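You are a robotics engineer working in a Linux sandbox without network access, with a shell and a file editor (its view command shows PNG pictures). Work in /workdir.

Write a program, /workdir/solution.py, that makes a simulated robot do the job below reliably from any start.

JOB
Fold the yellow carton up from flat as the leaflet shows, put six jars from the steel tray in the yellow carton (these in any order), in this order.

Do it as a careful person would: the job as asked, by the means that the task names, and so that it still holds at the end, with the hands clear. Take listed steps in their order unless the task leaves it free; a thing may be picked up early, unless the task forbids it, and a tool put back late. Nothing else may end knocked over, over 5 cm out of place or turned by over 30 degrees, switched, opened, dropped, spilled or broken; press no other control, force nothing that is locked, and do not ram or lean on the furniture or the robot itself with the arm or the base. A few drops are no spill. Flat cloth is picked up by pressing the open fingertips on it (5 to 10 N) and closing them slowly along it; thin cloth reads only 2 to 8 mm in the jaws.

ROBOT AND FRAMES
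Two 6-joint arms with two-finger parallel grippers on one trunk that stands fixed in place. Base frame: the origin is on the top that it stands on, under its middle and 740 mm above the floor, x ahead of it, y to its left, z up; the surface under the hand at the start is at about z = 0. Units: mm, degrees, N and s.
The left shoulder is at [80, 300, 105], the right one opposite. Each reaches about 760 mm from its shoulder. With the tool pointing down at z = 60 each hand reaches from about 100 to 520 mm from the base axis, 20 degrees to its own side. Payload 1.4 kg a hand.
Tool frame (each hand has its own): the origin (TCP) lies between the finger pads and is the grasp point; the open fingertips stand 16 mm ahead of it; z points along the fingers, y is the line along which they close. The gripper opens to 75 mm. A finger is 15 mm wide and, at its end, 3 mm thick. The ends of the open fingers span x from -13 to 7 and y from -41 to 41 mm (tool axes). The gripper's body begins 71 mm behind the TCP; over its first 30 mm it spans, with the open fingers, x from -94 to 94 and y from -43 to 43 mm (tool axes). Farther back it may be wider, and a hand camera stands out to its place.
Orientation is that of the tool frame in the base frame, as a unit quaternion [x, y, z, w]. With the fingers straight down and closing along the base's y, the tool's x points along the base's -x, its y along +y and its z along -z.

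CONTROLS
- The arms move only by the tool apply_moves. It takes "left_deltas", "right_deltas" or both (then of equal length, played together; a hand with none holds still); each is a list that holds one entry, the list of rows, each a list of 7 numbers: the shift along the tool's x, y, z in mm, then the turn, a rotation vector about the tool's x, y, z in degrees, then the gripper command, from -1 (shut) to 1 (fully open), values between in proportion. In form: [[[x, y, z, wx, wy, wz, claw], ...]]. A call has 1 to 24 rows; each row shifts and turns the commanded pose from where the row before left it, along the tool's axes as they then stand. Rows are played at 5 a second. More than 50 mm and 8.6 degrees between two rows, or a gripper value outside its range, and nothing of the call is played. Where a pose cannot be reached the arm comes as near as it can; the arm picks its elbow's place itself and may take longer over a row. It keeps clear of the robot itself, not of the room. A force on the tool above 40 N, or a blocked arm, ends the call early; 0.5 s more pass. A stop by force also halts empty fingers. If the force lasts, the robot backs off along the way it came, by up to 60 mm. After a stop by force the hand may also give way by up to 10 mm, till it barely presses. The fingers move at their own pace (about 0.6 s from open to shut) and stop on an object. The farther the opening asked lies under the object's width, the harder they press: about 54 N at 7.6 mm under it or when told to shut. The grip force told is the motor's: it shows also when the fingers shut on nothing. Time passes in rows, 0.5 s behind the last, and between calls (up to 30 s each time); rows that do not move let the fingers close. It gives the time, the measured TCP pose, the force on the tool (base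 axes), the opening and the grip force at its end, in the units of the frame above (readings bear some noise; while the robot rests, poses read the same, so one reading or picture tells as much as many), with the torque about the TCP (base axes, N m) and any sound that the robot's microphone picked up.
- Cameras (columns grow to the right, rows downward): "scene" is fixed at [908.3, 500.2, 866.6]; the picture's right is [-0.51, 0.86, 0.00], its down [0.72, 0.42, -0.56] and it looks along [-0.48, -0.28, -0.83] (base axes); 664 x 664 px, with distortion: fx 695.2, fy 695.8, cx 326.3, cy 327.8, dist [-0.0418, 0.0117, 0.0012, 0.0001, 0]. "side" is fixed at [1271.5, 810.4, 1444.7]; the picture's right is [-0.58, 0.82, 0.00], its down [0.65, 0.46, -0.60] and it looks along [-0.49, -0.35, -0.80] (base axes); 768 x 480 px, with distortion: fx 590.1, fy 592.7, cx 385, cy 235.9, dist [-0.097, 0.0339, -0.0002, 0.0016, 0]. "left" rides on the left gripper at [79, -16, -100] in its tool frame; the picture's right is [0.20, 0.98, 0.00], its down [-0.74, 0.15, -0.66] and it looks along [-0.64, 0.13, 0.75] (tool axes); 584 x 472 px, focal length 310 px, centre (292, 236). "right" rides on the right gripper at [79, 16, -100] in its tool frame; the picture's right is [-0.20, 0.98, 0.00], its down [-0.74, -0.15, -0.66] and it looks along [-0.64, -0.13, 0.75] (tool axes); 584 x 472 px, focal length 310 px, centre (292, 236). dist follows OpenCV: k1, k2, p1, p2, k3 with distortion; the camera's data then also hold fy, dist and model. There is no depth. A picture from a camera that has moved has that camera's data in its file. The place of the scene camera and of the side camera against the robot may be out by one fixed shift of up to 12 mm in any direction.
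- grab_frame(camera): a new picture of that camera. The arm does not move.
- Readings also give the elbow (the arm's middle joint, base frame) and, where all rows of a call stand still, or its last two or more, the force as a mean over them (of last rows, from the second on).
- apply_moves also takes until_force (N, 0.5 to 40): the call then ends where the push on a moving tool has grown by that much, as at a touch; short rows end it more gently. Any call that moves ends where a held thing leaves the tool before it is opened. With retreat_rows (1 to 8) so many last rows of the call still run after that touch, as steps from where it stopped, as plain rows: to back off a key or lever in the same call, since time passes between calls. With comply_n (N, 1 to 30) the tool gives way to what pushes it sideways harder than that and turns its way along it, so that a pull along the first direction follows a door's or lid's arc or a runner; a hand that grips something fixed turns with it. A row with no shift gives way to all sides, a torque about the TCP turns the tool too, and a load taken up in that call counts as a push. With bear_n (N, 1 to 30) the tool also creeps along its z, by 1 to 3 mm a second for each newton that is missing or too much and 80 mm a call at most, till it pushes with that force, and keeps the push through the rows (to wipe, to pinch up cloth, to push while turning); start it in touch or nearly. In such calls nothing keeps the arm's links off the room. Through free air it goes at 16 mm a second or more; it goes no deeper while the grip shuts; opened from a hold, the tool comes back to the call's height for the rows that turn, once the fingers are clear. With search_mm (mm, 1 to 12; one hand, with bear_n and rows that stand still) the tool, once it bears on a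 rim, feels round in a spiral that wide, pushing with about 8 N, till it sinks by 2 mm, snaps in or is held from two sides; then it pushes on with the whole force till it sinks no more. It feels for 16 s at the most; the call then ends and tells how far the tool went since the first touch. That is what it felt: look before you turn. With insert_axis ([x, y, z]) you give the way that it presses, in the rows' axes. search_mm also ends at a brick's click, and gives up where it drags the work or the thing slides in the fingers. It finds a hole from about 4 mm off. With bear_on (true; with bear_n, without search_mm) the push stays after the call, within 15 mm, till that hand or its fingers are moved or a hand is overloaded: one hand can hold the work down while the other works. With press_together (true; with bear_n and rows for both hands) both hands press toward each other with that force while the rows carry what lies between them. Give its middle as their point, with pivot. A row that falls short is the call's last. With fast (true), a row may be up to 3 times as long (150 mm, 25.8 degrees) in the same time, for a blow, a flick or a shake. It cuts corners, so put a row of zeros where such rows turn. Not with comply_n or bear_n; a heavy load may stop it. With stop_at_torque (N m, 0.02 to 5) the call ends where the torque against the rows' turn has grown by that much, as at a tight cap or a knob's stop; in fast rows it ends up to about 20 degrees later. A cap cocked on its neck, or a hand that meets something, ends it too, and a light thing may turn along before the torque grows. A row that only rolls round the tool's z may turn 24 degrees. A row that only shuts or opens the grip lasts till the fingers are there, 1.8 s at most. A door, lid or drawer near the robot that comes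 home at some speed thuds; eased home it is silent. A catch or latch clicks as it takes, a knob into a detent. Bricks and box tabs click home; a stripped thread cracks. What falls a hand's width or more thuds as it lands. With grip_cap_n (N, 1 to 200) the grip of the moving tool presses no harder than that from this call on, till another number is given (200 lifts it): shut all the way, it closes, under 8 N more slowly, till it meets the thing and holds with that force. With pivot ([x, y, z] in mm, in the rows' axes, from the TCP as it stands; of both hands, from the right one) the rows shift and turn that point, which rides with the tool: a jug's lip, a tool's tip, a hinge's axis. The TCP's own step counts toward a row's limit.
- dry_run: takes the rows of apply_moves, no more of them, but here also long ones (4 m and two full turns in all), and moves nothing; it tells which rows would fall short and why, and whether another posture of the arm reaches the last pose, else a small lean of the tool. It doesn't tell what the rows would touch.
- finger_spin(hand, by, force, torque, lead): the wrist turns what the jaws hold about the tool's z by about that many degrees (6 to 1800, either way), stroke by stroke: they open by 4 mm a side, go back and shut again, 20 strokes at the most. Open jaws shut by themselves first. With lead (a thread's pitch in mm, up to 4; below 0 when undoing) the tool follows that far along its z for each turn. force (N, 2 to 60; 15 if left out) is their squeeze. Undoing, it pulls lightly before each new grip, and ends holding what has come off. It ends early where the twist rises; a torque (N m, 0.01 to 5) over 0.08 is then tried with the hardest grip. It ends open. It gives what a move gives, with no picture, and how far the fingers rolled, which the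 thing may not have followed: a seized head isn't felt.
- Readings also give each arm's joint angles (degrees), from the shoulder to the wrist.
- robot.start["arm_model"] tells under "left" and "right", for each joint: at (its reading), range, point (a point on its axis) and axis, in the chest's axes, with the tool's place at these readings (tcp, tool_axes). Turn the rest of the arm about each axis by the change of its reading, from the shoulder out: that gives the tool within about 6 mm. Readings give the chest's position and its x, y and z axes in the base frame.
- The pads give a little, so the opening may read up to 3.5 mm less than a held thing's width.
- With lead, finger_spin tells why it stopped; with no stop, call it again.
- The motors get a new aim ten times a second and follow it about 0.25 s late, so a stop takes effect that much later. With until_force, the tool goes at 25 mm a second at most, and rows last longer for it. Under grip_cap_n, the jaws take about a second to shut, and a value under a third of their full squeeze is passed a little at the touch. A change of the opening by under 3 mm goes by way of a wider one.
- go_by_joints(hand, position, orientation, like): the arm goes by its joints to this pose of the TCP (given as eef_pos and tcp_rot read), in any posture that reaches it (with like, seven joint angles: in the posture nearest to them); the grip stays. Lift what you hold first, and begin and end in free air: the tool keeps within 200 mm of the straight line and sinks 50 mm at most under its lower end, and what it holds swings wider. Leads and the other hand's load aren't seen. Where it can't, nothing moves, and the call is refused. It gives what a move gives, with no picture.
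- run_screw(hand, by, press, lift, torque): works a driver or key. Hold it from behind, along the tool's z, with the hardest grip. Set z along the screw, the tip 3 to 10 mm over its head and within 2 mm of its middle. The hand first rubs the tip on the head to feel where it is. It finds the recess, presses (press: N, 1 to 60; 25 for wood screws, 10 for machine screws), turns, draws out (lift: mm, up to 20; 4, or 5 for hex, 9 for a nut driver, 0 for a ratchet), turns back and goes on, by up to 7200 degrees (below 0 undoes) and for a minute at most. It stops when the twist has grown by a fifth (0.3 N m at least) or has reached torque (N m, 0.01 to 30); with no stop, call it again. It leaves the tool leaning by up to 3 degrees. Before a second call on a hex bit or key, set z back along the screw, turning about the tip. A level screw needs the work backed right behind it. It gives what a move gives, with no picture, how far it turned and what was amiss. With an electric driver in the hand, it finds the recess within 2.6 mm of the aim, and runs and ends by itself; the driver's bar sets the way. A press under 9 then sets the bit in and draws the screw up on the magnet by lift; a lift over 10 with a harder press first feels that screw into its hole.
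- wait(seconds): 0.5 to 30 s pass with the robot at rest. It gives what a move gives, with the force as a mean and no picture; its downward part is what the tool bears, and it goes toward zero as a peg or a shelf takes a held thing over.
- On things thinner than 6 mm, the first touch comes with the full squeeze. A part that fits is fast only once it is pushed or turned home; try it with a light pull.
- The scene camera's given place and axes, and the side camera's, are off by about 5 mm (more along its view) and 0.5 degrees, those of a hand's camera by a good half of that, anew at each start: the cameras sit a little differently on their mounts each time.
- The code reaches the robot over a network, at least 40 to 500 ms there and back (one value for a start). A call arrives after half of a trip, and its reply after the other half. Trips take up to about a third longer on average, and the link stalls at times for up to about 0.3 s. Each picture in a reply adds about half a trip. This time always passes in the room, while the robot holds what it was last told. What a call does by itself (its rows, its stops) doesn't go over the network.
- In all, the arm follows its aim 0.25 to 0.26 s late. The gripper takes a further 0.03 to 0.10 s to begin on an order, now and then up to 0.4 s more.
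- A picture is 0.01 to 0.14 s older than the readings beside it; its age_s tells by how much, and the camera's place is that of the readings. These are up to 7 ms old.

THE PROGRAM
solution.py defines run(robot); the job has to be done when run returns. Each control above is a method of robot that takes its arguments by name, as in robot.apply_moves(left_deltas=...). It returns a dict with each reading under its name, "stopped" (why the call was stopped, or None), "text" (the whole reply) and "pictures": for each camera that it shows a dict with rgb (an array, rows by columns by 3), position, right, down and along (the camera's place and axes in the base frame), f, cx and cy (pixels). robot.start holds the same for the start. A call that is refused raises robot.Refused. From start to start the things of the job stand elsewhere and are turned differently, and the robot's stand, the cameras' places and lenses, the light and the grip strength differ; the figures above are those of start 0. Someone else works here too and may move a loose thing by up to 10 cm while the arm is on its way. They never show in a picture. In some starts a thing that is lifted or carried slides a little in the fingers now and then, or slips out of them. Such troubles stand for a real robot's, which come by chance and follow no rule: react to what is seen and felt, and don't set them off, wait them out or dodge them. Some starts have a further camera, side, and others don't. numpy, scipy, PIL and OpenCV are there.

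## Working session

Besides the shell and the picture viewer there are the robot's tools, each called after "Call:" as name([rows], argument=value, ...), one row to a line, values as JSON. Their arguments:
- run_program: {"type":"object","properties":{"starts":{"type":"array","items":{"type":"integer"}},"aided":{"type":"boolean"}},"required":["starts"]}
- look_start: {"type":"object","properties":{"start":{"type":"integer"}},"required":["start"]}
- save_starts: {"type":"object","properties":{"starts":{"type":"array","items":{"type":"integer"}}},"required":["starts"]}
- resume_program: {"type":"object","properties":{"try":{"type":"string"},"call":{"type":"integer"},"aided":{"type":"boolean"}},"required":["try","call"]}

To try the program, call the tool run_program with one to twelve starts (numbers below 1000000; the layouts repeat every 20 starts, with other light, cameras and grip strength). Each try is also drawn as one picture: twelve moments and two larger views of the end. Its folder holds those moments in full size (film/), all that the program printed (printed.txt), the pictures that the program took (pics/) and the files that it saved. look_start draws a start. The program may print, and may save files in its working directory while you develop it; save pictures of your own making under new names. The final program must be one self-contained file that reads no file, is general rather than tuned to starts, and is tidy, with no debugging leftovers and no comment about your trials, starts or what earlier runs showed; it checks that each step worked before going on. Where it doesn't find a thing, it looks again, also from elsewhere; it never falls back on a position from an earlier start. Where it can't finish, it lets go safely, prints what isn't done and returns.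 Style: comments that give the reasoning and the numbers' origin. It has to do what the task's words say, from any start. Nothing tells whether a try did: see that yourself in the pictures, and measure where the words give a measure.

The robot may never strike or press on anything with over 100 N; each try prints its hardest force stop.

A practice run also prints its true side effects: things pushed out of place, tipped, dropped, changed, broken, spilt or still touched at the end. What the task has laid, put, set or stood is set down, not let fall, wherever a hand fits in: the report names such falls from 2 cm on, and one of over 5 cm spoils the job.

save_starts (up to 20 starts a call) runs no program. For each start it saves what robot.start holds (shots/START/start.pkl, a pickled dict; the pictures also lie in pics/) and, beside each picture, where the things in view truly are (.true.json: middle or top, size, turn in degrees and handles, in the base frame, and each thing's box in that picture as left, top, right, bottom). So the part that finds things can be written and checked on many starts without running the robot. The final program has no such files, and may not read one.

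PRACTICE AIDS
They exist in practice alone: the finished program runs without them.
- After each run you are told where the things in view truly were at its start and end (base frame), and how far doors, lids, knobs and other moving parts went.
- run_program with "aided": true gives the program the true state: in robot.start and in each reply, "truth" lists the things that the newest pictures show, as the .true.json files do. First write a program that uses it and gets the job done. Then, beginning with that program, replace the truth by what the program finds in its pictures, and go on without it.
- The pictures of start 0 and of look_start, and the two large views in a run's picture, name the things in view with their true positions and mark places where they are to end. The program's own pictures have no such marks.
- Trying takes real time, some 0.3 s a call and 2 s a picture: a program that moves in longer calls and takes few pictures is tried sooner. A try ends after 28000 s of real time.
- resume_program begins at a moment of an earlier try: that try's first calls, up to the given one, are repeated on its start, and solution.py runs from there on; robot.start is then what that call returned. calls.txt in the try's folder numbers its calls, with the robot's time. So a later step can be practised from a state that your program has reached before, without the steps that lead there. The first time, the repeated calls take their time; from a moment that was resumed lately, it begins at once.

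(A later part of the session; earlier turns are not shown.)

```bash
cd /workdir && cat src/e_see.py
```

```text
# ---------------------------------------------------------------- pictures

# What the open fingers and the gripper hide in the hand camera's picture (pixels).
FINGERS = np.array([(207, 160), (10, 320), (45, 472), (490, 472), (545, 405), (480, 305), (390, 192), (366, 188),
                    (334, 290), (334, 358), (282, 358), (278, 382), (186, 378), (224, 195)])
JAR_RADIUS, JAR_TOP = 26.5, 104  # with its lid, standing on the tray


class View:
    """A picture, freed of the lens's distortion, and its camera. arm_q: the arm's joints as read then."""

    def __init__(self, picture, arm_q):
        self.q, self.on_hand = arm_q, "dist" not in picture
        self.given = np.array(picture["position"], float), np.column_stack([picture[k] for k in ("right", "down", "along")])
        self.place, self.axes = self.given
        self.focal = np.array([picture["f"], picture.get("fy", picture["f"])])
        self.centre = np.array([picture["cx"], picture["cy"]])
        rgb = np.ascontiguousarray(picture["rgb"])
        if not self.on_hand:
            matrix = np.vstack([np.column_stack([np.diag(self.focal), self.centre]), Z])
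            rgb = cv2.undistort(rgb, matrix, np.array(picture["dist"], float))
        self.rgb = cv2.GaussianBlur(rgb.astype(np.float32), (0, 0), 0.6)
        r, g, b = np.moveaxis(self.rgb, 2, 0)
        bright = self.rgb.max(2) + 15
        # Ratios of colours hardly change in shadow. The card reads about 0.7, the table and floor 0.1 at most.
        self.yellow = np.clip(((np.minimum(r, 1.2 * g) - b) / bright - 0.38) / 0.2, -1, 1)
        self.red = (r - np.maximum(g, b)) / bright
        hue = (g - b) / (abs(r - np.minimum(g, b)) + 10)  # near 0 on the lids, 0.4 on orange
        self.lid = np.clip(np.minimum((self.red - 0.24) / 0.12, (0.27 - hue) / 0.1), -1, 1)
        self.light = np.log(r + g + b + 30)
        self.hidden = np.zeros(r.shape, np.uint8)
        if self.on_hand:
            cv2.fillPoly(self.hidden, [FINGERS], 1)

    def mount(self, arm, error):
        """Puts the camera where it truly is. error: shift (mm) and turn (degrees) in its own axes."""
        place, axes = self.given
        self.place, self.axes = place + axes @ error[:3], axes @ from_rotvec(error[3:])
        if self.on_hand:
            (p, R), true = forward(self.q), arm.pose(self.q)
            self.place, self.axes = true.p + true.R @ R.T @ (self.place - p), true.R @ R.T @ self.axes
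        return self

    def pixels(self, points):
        local = (points - self.place) @ self.axes
        return local[..., :2] / np.maximum(local[..., 2:], 1) * self.focal + self.centre

    def rays(self, pixels):
        flat = (pixels - self.centre) / self.focal
        return flat @ self.axes[:, :2].T + self.axes[:, 2]

    def ground(self, pixels, z=0):
        rays = self.rays(pixels)
        return self.place + rays * (z - self.place[2]) / rays[..., 2:]

    def sample(self, image, pixels):
        """The image's values at rows of pixels; NaN where they are hidden or out of the picture."""
        pixels = np.clip(pixels, -9, 9999).astype(np.float32)
        values = cv2.remap(image, pixels, None, cv2.INTER_LINEAR, borderMode=cv2.BORDER_REPLICATE)
        values[cv2.remap(self.hidden, pixels, None, cv2.INTER_NEAREST, borderValue=1) > 0] = np.nan
        return values

    def from_above(self, image, xs, ys, z=0):
        """The image laid out on the plane at height z: a row for each x, a column for each y."""
        points = np.stack(np.broadcast_arrays(xs[:, None], ys, z), -1)
        ahead = (points - self.place) @ self.axes[:, 2] > 20
        return np.where(ahead, self.sample(image, self.pixels(points)), np.nan)

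    def hide_rod(self, a, b, radius):
        ends = np.round(self.pixels(np.array([a, b]))).astype(int).tolist()
        depth = min((a - self.place) @ self.axes[:, 2], (b - self.place) @ self.axes[:, 2])
        if depth > 60:
            cv2.line(self.hidden, *ends, 1, int(2 * radius * self.focal[0] / depth) + 1)

    def hide(self, arm, jars=(), leaflet=None):
        """Marks what the arm and the jars may cover, and the leaflet, whose drawings are yellow too."""
        p, R, points, _ = chain(self.q + arm.zero)
        p, points = p + arm.shift, points + arm.shift
        self.hide_rod(BASE + 30 * Z, points[1], 52)
        if not self.on_hand:
            body = p + R @ [-44, 0, -85]
            for a, b, radius in zip(points[1:5], [*points[2:5], body], (48, 48, 58, 52)):
                self.hide_rod(a, b, radius)
            self.hide_rod(body, p + R @ [79, -16, -100], 22)
            for side in SIDES:
                self.hide_rod(p + R @ [-40, 45 * side, -70], p + R @ [-5, 38 * side, 8], 18)
            self.hide_rod(p + R @ [-40, -45, -70], p + R @ [-40, 45, -70], 36)
        for jar in jars:
            self.hide_rod(np.r_[jar, 20], np.r_[jar, JAR_TOP - 10], JAR_RADIUS + 7)
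        if leaflet is not None and not self.on_hand:
            face = placed([[-215, 90, 10], [215, 90, 10], [215, -60, 270], [-215, -60, 270]], leaflet[None])[0]
            cv2.fillPoly(self.hidden, [np.round(self.pixels(face)).astype(np.int32)], 1)
        return self


def settle(residuals, x, prior, sigma, scale):
    """Least squares that gives little weight to residuals far over scale, with a prior on each number."""
    r, step = residuals(x), np.zeros(len(x))
    J = np.column_stack([(residuals(x + 0.01 * way) - r) / 0.01 for way in np.eye(len(x))])
    for _ in range(6):
        weight = 0.15 / (scale ** 2 + (r + J @ step) ** 2)  # neighbouring points on an edge share their error
        step = -np.linalg.solve(J.T * weight @ J + np.diag(sigma ** -2.), J.T * weight @ r + (x - prior) / sigma ** 2)
    return x + step


def crossing(values, steps):
    """For each row, the step at which it best parts into positive before and negative after; else NaN."""
    k = np.minimum(np.cumsum(np.nan_to_num(values), 1).argmax(1), len(steps) - 2)
    before, after = values[np.arange(len(k)), k], values[np.arange(len(k)), k + 1]
    return np.where((before > 0) & (after < 0), steps[k] + (steps[1] - steps[0]) * before / (before - after + 1e-9), np.nan)


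# ---------------------------------------------------------------- finding the carton

def faces(carton):
    """The panels' corners (padded to five) and normals in the base frame."""
    corners, normals = zip(*carton.panels().values())
    corners = np.array([np.vstack([c, c[:5 - len(c)]]) for c in corners])
    return carton.world(corners), np.array(normals) @ rot(Z, carton.place[2]).T


def first_hit(view, pixels, corners, normals):
    """The depth at which each pixel's ray first meets the card; infinite where it passes by."""
    rays = view.rays(pixels)
    depth = np.einsum("pi,pi->p", corners[:, 0] - view.place, normals) / (rays @ normals.T + 1e-9)
    sides = np.cross(corners - view.place, np.roll(corners, -1, 1) - view.place)
    turns = np.einsum("ni,pki->npk", rays, sides)
    inside = (turns >= -1e-6).all(2) | (turns <= 1e-6).all(2)
    return np.where(inside & (depth > 0), depth, np.inf).min(1)


class Edges:
    """Points on the carton's visible edges, each matched to the place in a picture where that edge lies.
    Against the background that is where the yellow ends; card against card shows as a change of shade."""

    def __init__(self, view, carton, radius, shades=False):
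        corners, normals = faces(carton)
        lengths = norm(np.roll(corners, -1, 1) - corners)
        spots = np.array([(p, k, (i + 0.5) / n) for (p, k), length in np.ndenumerate(lengths)
                          for n in [int(length / 11 + 0.3)] for i in range(n)])
        self.view, self.panel, self.corner, self.share = view, spots[:, 0].astype(int), spots[:, 1].astype(int), spots[:, 2:]
        self.face = np.zeros((len(spots), 1))
        points = self.points(corners, normals)
        at = view.pixels(points)
        along = view.pixels(corners[self.panel, (self.corner + 1) % 5]) - at
        across = unit(along[:, ::-1] * [1, -1] + 1e-9)
        inward = view.pixels(corners.mean(1)[self.panel]) - at
        across *= -np.sign((across * inward).sum(1) + 1e-9)[:, None]
        depth = (points - view.place) @ view.axes[:, 2]
        seen = (depth > 40) & (first_hit(view, at, corners, normals) > depth - 5)
        free = [np.isinf(first_hit(view, at + far * across, corners, normals)) for far in (1.5, 3.5, radius)]
        outline = seen & np.all(free, 0)
        # Of the card's two faces, the one that stands farther out in the picture makes the outline.
        lean = ((view.pixels(points + normals[self.panel]) - at) * across).sum(1)
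        self.face = (np.sign(lean) * outline * CARD / 2)[:, None]
        at = view.pixels(self.points(corners, normals))
        steps = np.linspace(-radius, radius, int(min(4 * radius, 60)) + 1)
        lines = at[:, None] + steps[:, None] * across[:, None]
        yellow = view.sample(view.yellow, lines)
        offset = crossing(yellow, steps)
        outline &= np.isfinite(yellow[:, len(steps) // 2])
        self.good = outline & np.isfinite(offset)
        self.found, self.sought = self.good.sum(), outline.sum()
        self.weight = np.ones(len(at))
        if shades:
            slope = abs(np.gradient(view.sample(view.light, lines), steps, axis=1))
            k = np.nan_to_num(slope * np.exp(-(steps / radius) ** 2)).argmax(1)
            shaded = seen & ~np.any(free, 0) & (slope[np.arange(len(k)), k] > 0.08) & (yellow.min(1) > -0.5)
            offset[shaded], self.weight[shaded] = steps[k][shaded], 0.5
            self.good |= shaded
        self.across, self.target = across, at + np.nan_to_num(offset)[:, None] * across

    def points(self, corners, normals):
        a, b = corners[self.panel, self.corner], corners[self.panel, (self.corner + 1) % 5]
        return a + (b - a) * self.share + self.face * normals[self.panel]

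    def residuals(self, corners, normals):
        off = self.view.pixels(self.points(corners, normals)) - self.target
        return ((off * self.across).sum(1) * self.weight)[self.good]


SHRINK = 3  # the coarse search works on a picture this many times smaller


def silhouette(view, carton, shrink=1):
    image = np.zeros(np.array(view.hidden.shape) // shrink, np.uint8)
    for outline in (view.pixels(faces(carton)[0]) + 0.5) / shrink - 0.5:
        cv2.fillConvexPoly(image, np.round(outline * 16).astype(np.int32), 1, shift=4)
    return image


def coarse_place(view, carton, shift, turn):
    """The place within shift (mm) and turn (degrees) of the carton's at which it covers the most yellow."""
    evidence = view.yellow * (view.hidden == 0)
    evidence = cv2.resize(evidence, tuple(np.array(evidence.shape[::-1]) // SHRINK), interpolation=cv2.INTER_AREA)
    middle = view.pixels(carton.world([0, 0, 0]))
    pad = int(shift * view.focal[0] / norm(carton.world([0, 0, 0]) - view.place) / SHRINK) + 1
    evidence = np.pad(evidence, pad)
    best = []
    for yaw in carton.place[2] + np.arange(-turn, turn + 1, 6):
        image = silhouette(view, carton.moved([*carton.place[:2], yaw]), SHRINK)
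        x, y, w, h = cv2.boundingRect(image)
        scores = cv2.matchTemplate(evidence[y:y + h + 2 * pad, x:x + w + 2 * pad],
                                   image[y:y + h, x:x + w].astype(np.float32), cv2.TM_CCORR)
        # Where the arm hides much, many places score alike; then the nearest is meant.
        scores -= 0.3 * np.hypot(*(np.indices(scores.shape) - pad)) + 0.1 * abs(yaw - carton.place[2])
        _, score, _, at = cv2.minMaxLoc(scores)
        best.append((score, *view.ground(middle + (np.array(at) - pad) * SHRINK)[:2], yaw))
    return carton.moved(max(best)[1:])


def fit_carton(view, carton, loose=None, radii=(10, 5, 3)):
    """Refines the place, and the folds in loose (crease: how far off it may be), on the edges.
    Also gives the share of the outline that the picture confirms."""
    loose = loose or {}
    prior = x = np.r_[carton.place, [carton.folds[crease] for crease in loose]]
    sigma = np.array([30, 30, 10, *loose.values()], float)

    def model(x):
        return carton.moved(x[:3], zip(loose, x[3:]))

    for radius in radii:
        edges = Edges(view, model(x), radius, shades=bool(loose) and radius < 6)
        x = settle(lambda x: edges.residuals(*faces(model(x))), x, prior, sigma, radius / 5)
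    edges = Edges(view, model(x), 2.5)
    return model(x), edges.found / max(edges.sought, 40)


def likeliest(view, carton, options, shift):
    """Of the carton as expected and these other folds, the one that covers the most yellow; the expected folds
    win a near tie. A great flap that stands otherwise misleads about the place, so that is sought again within shift."""
    evidence = view.yellow * (view.hidden == 0)
    area = (view.focal[0] / norm(carton.world([0, 0, 0]) - view.place)) ** 2  # pixels to a square mm
    carton = fit_carton(view, carton, radii=(6, 3))[0]
    scored = []
    for folds in [{}] + options:
        other = carton.moved(folds=folds)
        if shift:
            other = fit_carton(view, coarse_place(view, other, shift, 6), radii=(6, 3))[0]
        change = max([abs(deg - carton.folds[crease]) for crease, deg in folds.items()], default=0)
        scored.append((evidence[silhouette(view, other) > 0].sum() / area - 4 * change, other))
    return max(scored, key=lambda entry: entry[0])[1]


def calibrate(arm, views, touches, blank):
    """The flat blank, seen from several postures and touched, is the calibration target: it gives the
    joints' zero errors, both cameras' errors, and the blank's own place. Priors are the task's figures."""
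    prior = x = np.r_[np.zeros(21), blank.place]
    sigma = np.array([0.5, 2, 2, 4, 4, 4, 2, 2, 6, 3, 3, 3, 0.4, 0.4, 0.4, 12, 12, 12, 0.7, 0.7, 0.7, 50, 50, 20])

    def apply(x):
        arm.zero, arm.shift = x[:6], x[6:9]
        for view in views:
            view.mount(arm, x[9:15] if view.on_hand else x[15:21])
        return blank.moved(x[21:])

    def residuals(x):
        model = faces(apply(x))
        # The touch counts as much as a whole edge. The lowest corner of the shut tips is what touched.
        heights = [way.p[2] + (SHUT_TIPS @ way.R[2]).min() - CARD for way in map(arm.pose, touches)]
        return np.concatenate([e.residuals(*model) for e in edges] + [np.repeat(heights, 20) * 0.5])

    for radius in (60, 40, 20, 10, 5, 3, 3):
        carton = apply(x)
        edges = [Edges(view, carton, radius if view.on_hand else max(3, radius / 5)) for view in views]
        x = settle(residuals, x, prior, sigma, radius / 6)
    return apply(x), x[9:15], x[15:21], min(e.found / max(e.sought, 1) for e in edges)


SHUT_TIPS = np.array([[x, y, TIP] for x in (-9, 3) for y in (-3, 3)], float)


# ---------------------------------------------------------------- finding the table's edge, the leaflet and the jars

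def straight_edge(rises, xs, ys, slopes, length):
    """The stretch of that length along which the pictures change most: its two ends.
    rises: for each picture, from above, the change toward greater y."""
    rises = np.array(rises)
    rise = (np.nansum(rises, 0) / np.maximum(np.isfinite(rises).sum(0), 1)).astype(np.float32)
    step, best = ys[1] - ys[0], []
    count = int(length / (xs[1] - xs[0]))
    for slope in slopes:
        columns = np.arange(len(ys)) + slope * (xs[:, None] - xs.mean()) / step
        sheared = ndimage.map_coordinates(rise, np.broadcast_arrays(np.arange(len(xs))[:, None], columns), order=1)
        summed = np.cumsum(sheared, 0)
        scores = (summed[count:] - summed[:-count]) / count
        i, k = np.unravel_index(scores.argmax(), scores.shape)
        best.append((scores[i, k], [[x, ys[k] + slope * (x - xs.mean())] for x in xs[[i, i + count]]]))
    return np.array(max(best)[1])


def find_table_edge(views):
    """The y at which the grey top ends and the red floor shows. Only from above the top is that the edge itself."""
    xs, ys = np.arange(100, 700, 6.), np.arange(280, 520, 1.)
    rises = [np.clip(view.from_above(view.red, xs, ys + 2.5) - view.from_above(view.red, xs, ys - 2.5), -0.3, 0.3)
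             for view in views if view.on_hand]
    return straight_edge(rises, xs, ys, np.arange(-0.06, 0.061, 0.005), 580)[:, 1].mean()


def find_leaflet(views):
    """The place of the leaflet (420 x 193 mm), from its foot, where the table's grey gives way to paler card."""
    xs, ys = np.arange(0, 800, 6.), np.arange(-130, 110, 2.)
    rises = []
    for view in views:
        light = np.where((view.yellow > 0) | (view.lid > 0), np.nan, view.light)
        rises.append(np.clip(view.from_above(light, xs, ys - 4) - view.from_above(light, xs, ys + 4), -0.15, 0.15))
    a, b = straight_edge(rises, xs, ys, np.arange(-0.4, 0.41, 0.01), 420)
    yaw = angle(*(b - a)[::-1])
    return np.r_[(a + b) / 2 - 96 * (rot(Z, yaw) @ Y)[:2], yaw]


LID_HEIGHT = 14


def fit_lid(view, middle, top):
    """Refines a lid's middle on its outline: far off that is the top's rim, near by the lower rim.
    Also gives the share of the outline that the picture confirms."""
    out = rot(Z, np.arange(0, 360, 10)) @ X
    for radius in (9, 5, 3):
        far = out[:, :2] @ (middle - view.place[:2]) > -JAR_RADIUS
        heights = np.where(far, top, top - LID_HEIGHT)[:, None] * Z
        steps = np.linspace(-radius, radius, 25)
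        lines = np.r_[middle, 0] + heights[:, None] + (JAR_RADIUS + steps[:, None]) * out[:, None]
        offset = crossing(view.sample(view.lid, view.pixels(lines)), steps)
        good = np.isfinite(offset)
        middle = middle + settle(lambda x: out[good, :2] @ x - offset[good], np.zeros(2), 0, np.full(2, 20.), radius / 4)
    return middle, np.mean(abs(np.nan_to_num(offset, nan=9)) < 2.2)


def find_lids(view, top, low=(120, -150), high=(920, 380)):
    """The middles of the red lids whose tops are at that height, between the corners low and high."""
    xs, ys = (np.arange(a - 40, b + 40, 3.) for a, b in zip(low, high))
    red = np.nan_to_num(view.from_above(view.lid, xs, ys, top - LID_HEIGHT / 2)).astype(np.float32)
    far = np.hypot(*np.mgrid[-14:15, -14:15]) * 3
    disc, ring = (cv2.filter2D(red, -1, mask / mask.sum()) for mask in (far < 22, (far > 33) & (far < 42)))
    score = np.where(disc > 0.3, disc - 0.6 * ring, 0)
    lids = []
    while score.max() > 0.7:
        i, k = np.unravel_index(score.argmax(), score.shape)
        middle, share = fit_lid(view, np.array([xs[i], ys[k]]), top)
        if share > 0.4 and all(norm(middle - other) > 40 for other in lids):
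            lids.append(middle)
        score[np.hypot(xs[:, None] - xs[i], ys - ys[k]) < 30] = 0
    return np.reshape(lids, (-1, 2))


TRAY, RIM = np.array([140., 95]), 14  # half its length and width; its rim's height
TRAY_CORNERS = np.array([[1, 1, 0], [-1, 1, 0], [-1, -1, 0], [1, -1, 0]]) * np.r_[TRAY, 0]
TRAY_JARS = np.array([[u, v, 0] for u in (-87, 0, 87) for v in (-43.5, 43.5)])  # how the jars are set out on it


def find_tray(view, middle, yaws, shift, jars):
    """The place, within shift (mm) of middle, at which the tray's rim lies on the most edges."""
    cell = 2.5
    xs, ys = (np.arange(-shift - 175, shift + 176, cell) + at for at in middle)
    slopes = np.nan_to_num(np.gradient(view.from_above(view.light, xs, ys, 3))).astype(np.float32)
    best = []
    for yaw in yaws:
        corners = (TRAY_CORNERS @ rot(Z, -yaw))[:, :2]
        score = 0
        for k in (0, 1):  # each pair of sides counts only the edges that run along it
            across = unit(corners[k + 1] - corners[k + 2])
            edges = np.minimum(abs(np.tensordot(across, slopes, 1)) / 0.12, 1).astype(np.float32)
            mask = np.zeros((141, 141), np.float32)
            for a, b in (corners[k:k + 2], -corners[k:k + 2]):
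                cv2.line(mask, *np.round(np.array([a, b])[:, ::-1] / cell + 70).astype(int).tolist(), 1, 2)
            score = score + cv2.matchTemplate(edges, mask, cv2.TM_CCORR) / mask.sum()
        _, top, _, (k, i) = cv2.minMaxLoc(score)
        best.append((top, xs[i + 70], ys[k + 70], yaw))
    place = np.array(max(best)[1:])
    # The bright rim is hard to pin down; jars that stand where they were set out tell the place better.
    offsets = (jars[:, None] - placed(TRAY_JARS, place[None])[..., :2]).reshape(-1, 2)
    if (norm(offsets) < 25).sum() > 3:
        place[:2] += np.median(offsets[norm(offsets) < 25], 0)
    return place
```

```bash
cd /workdir && cat src/f_eyes.py src/h_jars.py src/i_main.py
```

```text
# ---------------------------------------------------------------- what is known of the scene

# Postures (joint angles) from which the hand camera sees the blank, the table's edge and the leaflet.
# They differ widely in every joint, so that each joint's zero error shows.
SURVEY = np.array([[-18, 17, 100, 82, 41, 48], [-27, 5, 96, 79, 48, 103], [-25, -5, 80, 80, 50, 90],
                   [-12, -36, 124, 82, 53, 79], [10, -40, 110, 84, 90, 0], [40, 1, 106, 82, 105, -9]], float)
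ASIDE = np.array([[-60, -36, 124, 82, 90, 0], [10, -40, 110, 84, 90, 0]], float)  # out of the scene camera's way
END = ("outer", "top", "inner")
# What an end may look like: flat, lifted, sprung back from a roll, half rolled, tucked in.
END_STATES = [(0, 0, 0), (25, 0, 0), (50, 0, 0), (70, 0, 0), (0, 35, 0), (25, 25, 0), (45, 12, 12), (46, 30, 8),
              (40, 15, 40), (48, 50, 10), (50, 52, 30), (52, 42, 62), (75, 70, 50), (90, 80, 100)]


def fold_options(creases):
    """The other ways in which these creases may have been left."""
    if creases[0][0] == "outer":
        return [dict(zip(creases, state)) for state in END_STATES]
    return [{creases[0]: deg} for deg in range(-50 if creases[0][0] == "ear" else 0, 111, 10)]


def end_creases(side):
    return [(name, side) for name in END]


class Eyes:
    """Keeps track of the carton, the jars, the tray, the leaflet and the table's edge."""

    def __init__(self, arm):
        self.arm = arm
        self.errors = {"left": np.zeros(6), "scene": np.zeros(6)}
        self.jars, self.leaflet = np.zeros((0, 2)), None

    def snap(self, camera="scene"):
        picture = self.arm.robot.grab_frame(camera=camera)["pictures"][camera]
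        return View(picture, self.arm.q).mount(self.arm, self.errors[camera])

    def masked(self, view):
        return view.hide(self.arm, self.jars, self.leaflet)

    def go(self, joints):
        way = self.arm.pose(joints).but(gap=75)
        self.arm.play(self.arm.route(way, 130) + [way])

    def find_blank(self, view):
        self.jars = find_lids(view, JAR_TOP)
        blank = coarse_place(self.masked(view), Carton(320, 200, 0), 160, 84)
        return fit_carton(view, coarse_place(view, blank, 40, 6))[0]

    def touch(self, blank):
        """The joints' readings with the shut fingertips resting on the blank."""
        arm = self.arm
        down = at_tip(blank.world([0, 0, CARD]), tool(-Z, Y), 0)
        down = arm.eased(down)
        up = arm.eased(down.but(35 * Z))
        arm.play(arm.route(up, 40) + arm.line(up, down.but(force=-8 * Z), 12) + [down.but(force=-8 * Z)])
        for deeper in (8, 16):
            if arm.now.p[2] < arm.aim.p[2] + 7:  # nothing holds the hand back yet
                arm.play([down.but(-deeper * Z, force=-8 * Z)] * 2)
        joints = arm.q
        arm.play([up])
        return joints

    def survey(self):
        """Finds everything, and the errors of the arm and the cameras."""
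        arm = self.arm
        for needed in (0.72, 0.72, 0.6, 0.5):  # less of the outline is confirmed if somebody moves the blank meanwhile
            views = [self.snap()]
            touches = [self.touch(self.find_blank(views[0]))]
            for k, joints in enumerate(SURVEY):
                self.go(joints)
                views.append(self.masked(self.snap("left")))
                if k in (3, 5):
                    views.append(self.snap())
                    blank = self.find_blank(views[-1])
            self.carton, self.errors["left"], self.errors["scene"], share = calibrate(arm, views, touches, blank)
            if share > needed:
                break
            arm.zero, arm.shift, self.errors = np.zeros(6), np.zeros(3), dict.fromkeys(self.errors, np.zeros(6))
        else:
            raise Trouble("the flat carton was not found")
        self.edge, self.leaflet = find_table_edge(views), find_leaflet(views)
        self.look(self.carton)
        if not len(self.jars):
            raise Trouble("the jars were not found")
        self.tray = find_tray(self.view, np.median(self.jars, 0), np.arange(0, 180, 3), 100, self.jars)

    def table(self, tray=True, but=None):
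        """The things to keep clear of, without the jar that stands at `but`."""
        blocks = [POLE, Block(self.leaflet, (220, 96), lean=0.5, height=270)] + [Block(self.tray, TRAY, 0, RIM)] * tray
        return Table(self.edge, blocks + [Block([*jar, 0], rounding=JAR_RADIUS, height=JAR_TOP) for jar in self.jars
                                          if but is None or norm(jar - but) > 20])

    def match(self, guess, creases=()):
        """The carton in a new picture, and the share of its outline that the picture confirms."""
        view = self.view = self.snap()
        self.jars = find_lids(view, JAR_TOP)
        carton = coarse_place(self.masked(view), guess, 130, 36)
        if creases:
            carton = likeliest(view, carton, fold_options(creases), 45 * (len(creases) > 1))
        loose = {crease: 4 for crease, deg in carton.folds.items() if abs(deg) > 5}
        return fit_carton(view, carton, {**loose, **dict.fromkeys(creases, 10)})

    def look(self, guess, creases=()):
        """Finds the carton again after a step that should have left it as guessed, but may have left these
        creases otherwise. Where the picture does not bear that out, the arm steps aside for another."""
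        seen = [self.match(guess, creases)]
        for joints in ASIDE:
            if seen[-1][1] < 0.75:
                self.go(joints)
                seen.append(self.match(guess, creases))
        self.carton, share = max(seen, key=lambda result: result[1])
        if share < 0.5:
            raise Trouble("the carton is not to be made out")

    def confirm(self):
        """Checks, with the hand about to take hold, that the carton still lies where it was seen."""
        carton, share = self.match(self.carton)
        if share > 0.6 and apart(carton.place, self.carton.place, 130) > 9:
            self.carton = carton
            raise Trouble("the carton has been moved")


# ---------------------------------------------------------------- the jars

GRIP_HEIGHT = 84  # over a jar's foot: on its lid and neck, so that it hangs upright
SLOTS = np.array([[u, v, 0] for u in (-78, 0, 78) for v in (-42, 42)], float)  # even room to walls and neighbours
EASY_REACH = 635  # further from the arm's axis, the hand lies so flat that its camera meets the carton's wall
JAR_HULL = np.array([[JAR_RADIUS * cos(a), JAR_RADIUS * sin(a), z - GRIP_HEIGHT] for a in range(0, 360, 45) for z in (0, 50)])
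TRAY_RIM = np.vstack([np.linspace(a, b, 8) for a, b in zip(TRAY_CORNERS, np.roll(TRAY_CORNERS, 1, 0))])


def radius(points):
    return norm(points[..., :2] - BASE[:2])


def bearing(point):
    return angle(point[1] - BASE[1], point[0] - BASE[0])


def jar_way(spot, foot, heading, tilt, gap=0):
    """The grip on an upright jar whose foot is that high; the fingers lean out by tilt, toward heading."""
    out = rot(Z, heading) @ X
    return Way([*spot[:2], foot + GRIP_HEIGHT], tool(out * sin(tilt) - Z * cos(tilt), np.cross(Z, out)), gap)


def tray_stance(tips, sign):
    """Poses that put the shut tips there, leaning out no more than the reach asks, the camera to one side."""
    out = unit((tips - BASE) * [1, 1, 0])
    tilt = np.clip((radius(tips) - 430) * 0.225, 8, 62)[..., None]
    z, y = out * sin(tilt) - Z * cos(tilt), sign * (out * cos(tilt) + Z * sin(tilt))
    return tips - TIP * z, np.stack([np.cross(y, z), y, z], -1)


class Packer(Work):
    """Puts the jars in the finished carton."""

    def pack(self):
        self.until(lambda: self.loading_rating(self.carton.place[None])[0][0] < 500,
                   lambda: self.carry(self.loading_rating), 4, "the carton is not set down where it can be filled")
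        self.take_stock(tray=True)
        home = self.eyes.tray
        try:
            self.until(lambda: len(self.packed()) == 6, self.next_jar, 16, "not all six jars are in the carton")
        finally:
            self.until(lambda: apart(self.eyes.tray, home, 80) < 28, lambda: self.return_tray(home), 6,
                       "the tray is not back in its place")

    def loading_rating(self, places):
        """Wholly on the table, clear of the arm's foot, and short of where the tray will be drawn to."""
        reaches = radius(self.eyes.jars) if len(self.eyes.jars) else np.array([EASY_REACH])
        limit = max(385, reaches.min() - max(0, reaches.max() - EASY_REACH) - 100)
        corners = placed(self.carton.panels()["floor",][0], places)
        faults = [2 * (corners[..., 1].max(1) - self.eyes.edge + 8), radius(corners).max(1) - limit,
                  225 - radius(placed(SLOTS, places)).min(1), 0.5 * (40 - self.table().room(self.carton.rim(), places))]
        return (np.maximum(faults, 0) ** 2).sum(0), np.zeros(len(places), int)

    def inside(self, place, half):
        """Which of the jars stand within that rectangle."""
        return Block(place, half).distance(np.c_[self.eyes.jars, np.zeros(len(self.eyes.jars))]) < -10

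    def packed(self):
        return self.eyes.jars[self.inside(self.carton.place, (HALF_U, HALF_V))]

    def waiting(self):
        return self.eyes.jars[~self.inside(self.carton.place, (HALF_U, HALF_V))]

    def take_stock(self, tray=False):
        """Finds the carton and all the jars, and the tray if asked; the arm steps aside while a jar is missing."""
        eyes = self.eyes
        eyes.look(self.carton)
        for joints in ASIDE:
            if len(eyes.jars) < 6:
                eyes.go(joints)
                eyes.look(self.carton)
        if tray:
            eyes.tray = find_tray(eyes.view, eyes.tray[:2], eyes.tray[2] + np.arange(-36, 37, 2), 110, self.waiting())

    def next_jar(self):
        waiting = self.waiting()
        if not len(waiting):
            self.take_stock()
            raise Trouble("a jar is not to be seen")
        on_tray = self.eyes.jars[self.inside(self.eyes.tray, TRAY)]
        if len(on_tray) and radius(on_tray).max() > EASY_REACH + 15:
            self.draw_tray(on_tray)
        else:
            self.move_jar(waiting[radius(waiting).argmin()])

    # ------------------------------------------------------------ the tray, whose far jars are out of reach

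    def slide_tray(self, price):
        """One straight push of a fingertip on the tray's rim, from inside or from outside."""
        arm, eyes = self.arm, self.eyes
        fixed = Table(eyes.edge, eyes.table(False).blocks[:2] + self.carton.walls() + [TURRET])
        everything = eyes.table(False).plus(self.carton.walls())
        rim = [(np.array([u, side * TRAY[1], 4]), side * Y) for side in SIDES for u in (-115, -65, -43, -20, 0, 20, 43, 65, 115)]
        rim += [(np.array([side * TRAY[0], v, 4]), side * X) for side in SIDES for v in (-70, -22, 0, 22, 70)]
        spots = [(spot - 6 * out, out) for spot, out in rim] + [(spot - 2 * out, -out) for spot, out in rim]  # it slopes

        def stances(tips):
            options = []
            for sign in SIDES:
                p, R = tray_stance(tips, sign)
                room = np.minimum(3 * ease(arm, p, R)[1], fixed.hand_room(p, R))
                room[0] = min(room[0], everything.hand_room(p[0], R[0]), everything.clearance(tips[0]))
                options.append((sign, np.minimum(room, fixed.clearance(tips) - 8)))
            return max(options, key=lambda option: (np.append(option[1] < 7, True).argmax(), option[1].min()))

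        def blocked(track, tips, inward):
            if radius(tips[0]) > 715:
                return np.ones(len(track), bool)
            rims = placed(TRAY_RIM, track)
            room = np.minimum(fixed.clearance(rims).min(1), eyes.edge + 30 - rims[..., 1].max(1))
            return (room < min(15, room[0] - 3)) | (stances(np.vstack([tips[0] - RUN_UP * inward, tips[1:]]))[1] < 7)

        start, inward, end, place = plan_shove(eyes.tray, spots, 90, blocked, price)
        sign = stances(np.linspace(start - RUN_UP * inward, end, 8))[0]

        def check():
            seen = find_tray(eyes.masked(eyes.snap()), eyes.tray[:2], eyes.tray[2] + np.arange(-24, 25, 3), 110, self.waiting())
            if apart(seen, eyes.tray, 80) > 25:
                self.take_stock(tray=True)
                raise Trouble("the tray has been moved")

        # Inside, the tip bears on the tray's floor, so that it cannot ride up over the rim.
        down = 5 if inward[:2] @ (start[:2] - eyes.tray[:2]) > 0 else 0
        self.shove(start, inward, end, lambda tip: Way(*tray_stance(tip, sign), 0), down, 1.5 + 0.6 * len(self.waiting()), check)
        eyes.tray = place
        self.take_stock(tray=True)

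    def draw_tray(self, jars):
        tray = self.eyes.tray
        own = np.c_[jars - tray[:2], np.zeros(len(jars))] @ rot(Z, tray[2])
        self.slide_tray(lambda track: 10 * np.maximum(0, radius(placed(own, track)).max(1) - EASY_REACH + 10) +
                        3 * abs(wrap(track[:, 2] - tray[2])))

    def return_tray(self, home):
        self.take_stock(tray=True)
        if apart(self.eyes.tray, home, 80) >= 28:
            self.slide_tray(lambda track: 10 * apart(track, home, 80))

    # ------------------------------------------------------------ one jar

    def room(self, table, ways, loaded=False):
        """The least room (mm, or 3 for each degree to a joint's limit) along these waypoints."""
        p, R = np.array([way.p for way in ways]), np.array([way.R for way in ways])
        half = max(ways[0].gap, 53) / 2 + 4
        fingers = np.array([(x, side * half, z, 4) for side in SIDES for x, z in ((4, 12), (-6, 12), (4, -20), (-30, -20))])
        room = min(3 * ease(self.arm, p, R)[1].min(), table.hand_room(p, R, np.vstack([BALLS, fingers])).min())
        return min(room, table.clearance(p[:, None] + JAR_HULL).min()) if loaded else room

    def passage(self, table, tilt, jar, heading, slot, final):
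        """The way from just over the jar's place to over its slot, as low as the things between allow; and its room."""
        options = []
        lifted = jar - 14 * unit(jar - BASE[:2])
        for foot in (76, 124):
            for climb in (0.25, 0.45, 0.7):
                ways = [jar_way(lifted + (slot - lifted) * share, 32 + (foot - 32) * min(1, share / climb),
                                heading + (final - heading) * share, tilt) for share in np.linspace(0, 1, 13)]
                options.append((min(15, self.room(table, ways, True)), ways))
        return max(options, key=lambda option: option[0])

    def plan_jar(self, jar):
        """The grip for a jar, the way to a free slot, and the pose that sets it down there."""
        table = self.eyes.table(but=jar).plus(self.carton.walls() + [TURRET])
        foot = JAR_TOP - 100 if Block(self.eyes.tray, TRAY).distance(np.r_[jar, 0]) < 0 else 0
        slots = [slot[:2] for slot in self.carton.world(SLOTS) if np.all(norm(self.packed() - slot[:2]) > 58)]
        best = 0, None
        for tilt in range(15, 61, 5):
            grips = [(jar_way(jar, foot, bearing(jar) + turn, tilt, 75), bearing(jar) + turn) for turn in (0, -15, 15, -30, 30)]
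            rooms = [min(12, self.room(table, [grip.but(back=back) for back in (0, 35, 70)] + [grip.but(15 * Z)])) for grip, _ in grips]
            (grip, heading), grip_room = grips[np.argmax(rooms)], max(rooms)
            # Near slots are filled first, with the near jars, which allow the most upright hand.
            for slot in sorted(slots, key=radius) * bool(grip_room > best[0]):
                sets = [(jar_way(slot, CARD, bearing(slot) + turn, tilt, 66), bearing(slot) + turn)
                        for turn in (0, -10, 10, -20, 20, -35, 35, -50, 50)]
                rooms = [min(10, self.room(table, [way, way.but(40 * Z), way.but(20 * Z, back=50)])) for way, _ in sets]
                down, final = sets[np.argmax(rooms)]
                if max(rooms) > best[0]:
                    room, ways = self.passage(table, tilt, jar, heading, slot, final)
                    if min(room, grip_room, max(rooms)) > best[0]:
                        best = min(room, grip_room, max(rooms)), (grip, ways, down)
                if best[0] >= 8:
                    return best[1]
        if best[1] is None:
            raise Trouble("a jar is out of reach")
        return best[1]

    def move_jar(self, jar):
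        arm, eyes = self.arm, self.eyes
        grip, passage, down = self.plan_jar(jar)
        above = arm.eased(grip.but(20 * Z, back=70))
        arm.play(arm.route(above, 130))
        lids = find_lids(eyes.snap(), JAR_TOP, jar - 20, jar + 20)
        if not np.any(norm(lids - jar) < 6):
            self.take_stock(tray=True)
            raise Trouble("a jar has been moved")
        near = grip.but(back=35)
        arm.play(arm.glide(above, near))
        sag = np.clip(arm.aim.p - arm.now.p, -12, 12)  # the soft arm rests off its aim
        arm.play(arm.line(near, grip.but(sag), 12) + [grip.but(sag)] + [grip.but(sag, gap=0)] * 3)
        if 44 < arm.gap < 60 and arm.play([grip.but(sag + 14 * Z, gap=0)] + [way.but(sag * Z) for way in passage]) and arm.gap > 44:
            sag = np.clip(arm.aim.p - arm.now.p, -12, 12)
            seated = down.but(sag, gap=0)
            arm.play(arm.line(passage[-1].but(sag), seated.but(12 * Z), 20) + [seated.but(4 * Z), seated.but(force=-4 * Z)])
            here = arm.now.but(gap=66)
            arm.play([here] * 3 + arm.glide(here, arm.eased(here.but(25 * Z, back=55)), 15), insist=True)
        else:
            arm.withdraw()
        self.take_stock()


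def run(robot):
    arm = Arm(robot)
    eyes = Eyes(arm)
    stage = "The carton is not folded and the jars are not in it"
    try:
        eyes.survey()
        Folder(arm, eyes).fold()
        stage = "The carton is folded, but the job is not finished"
        Packer(arm, eyes).pack()
    except (Trouble, robot.Refused) as trouble:
        print(f"{stage}: {trouble}.")
        arm.withdraw()
```

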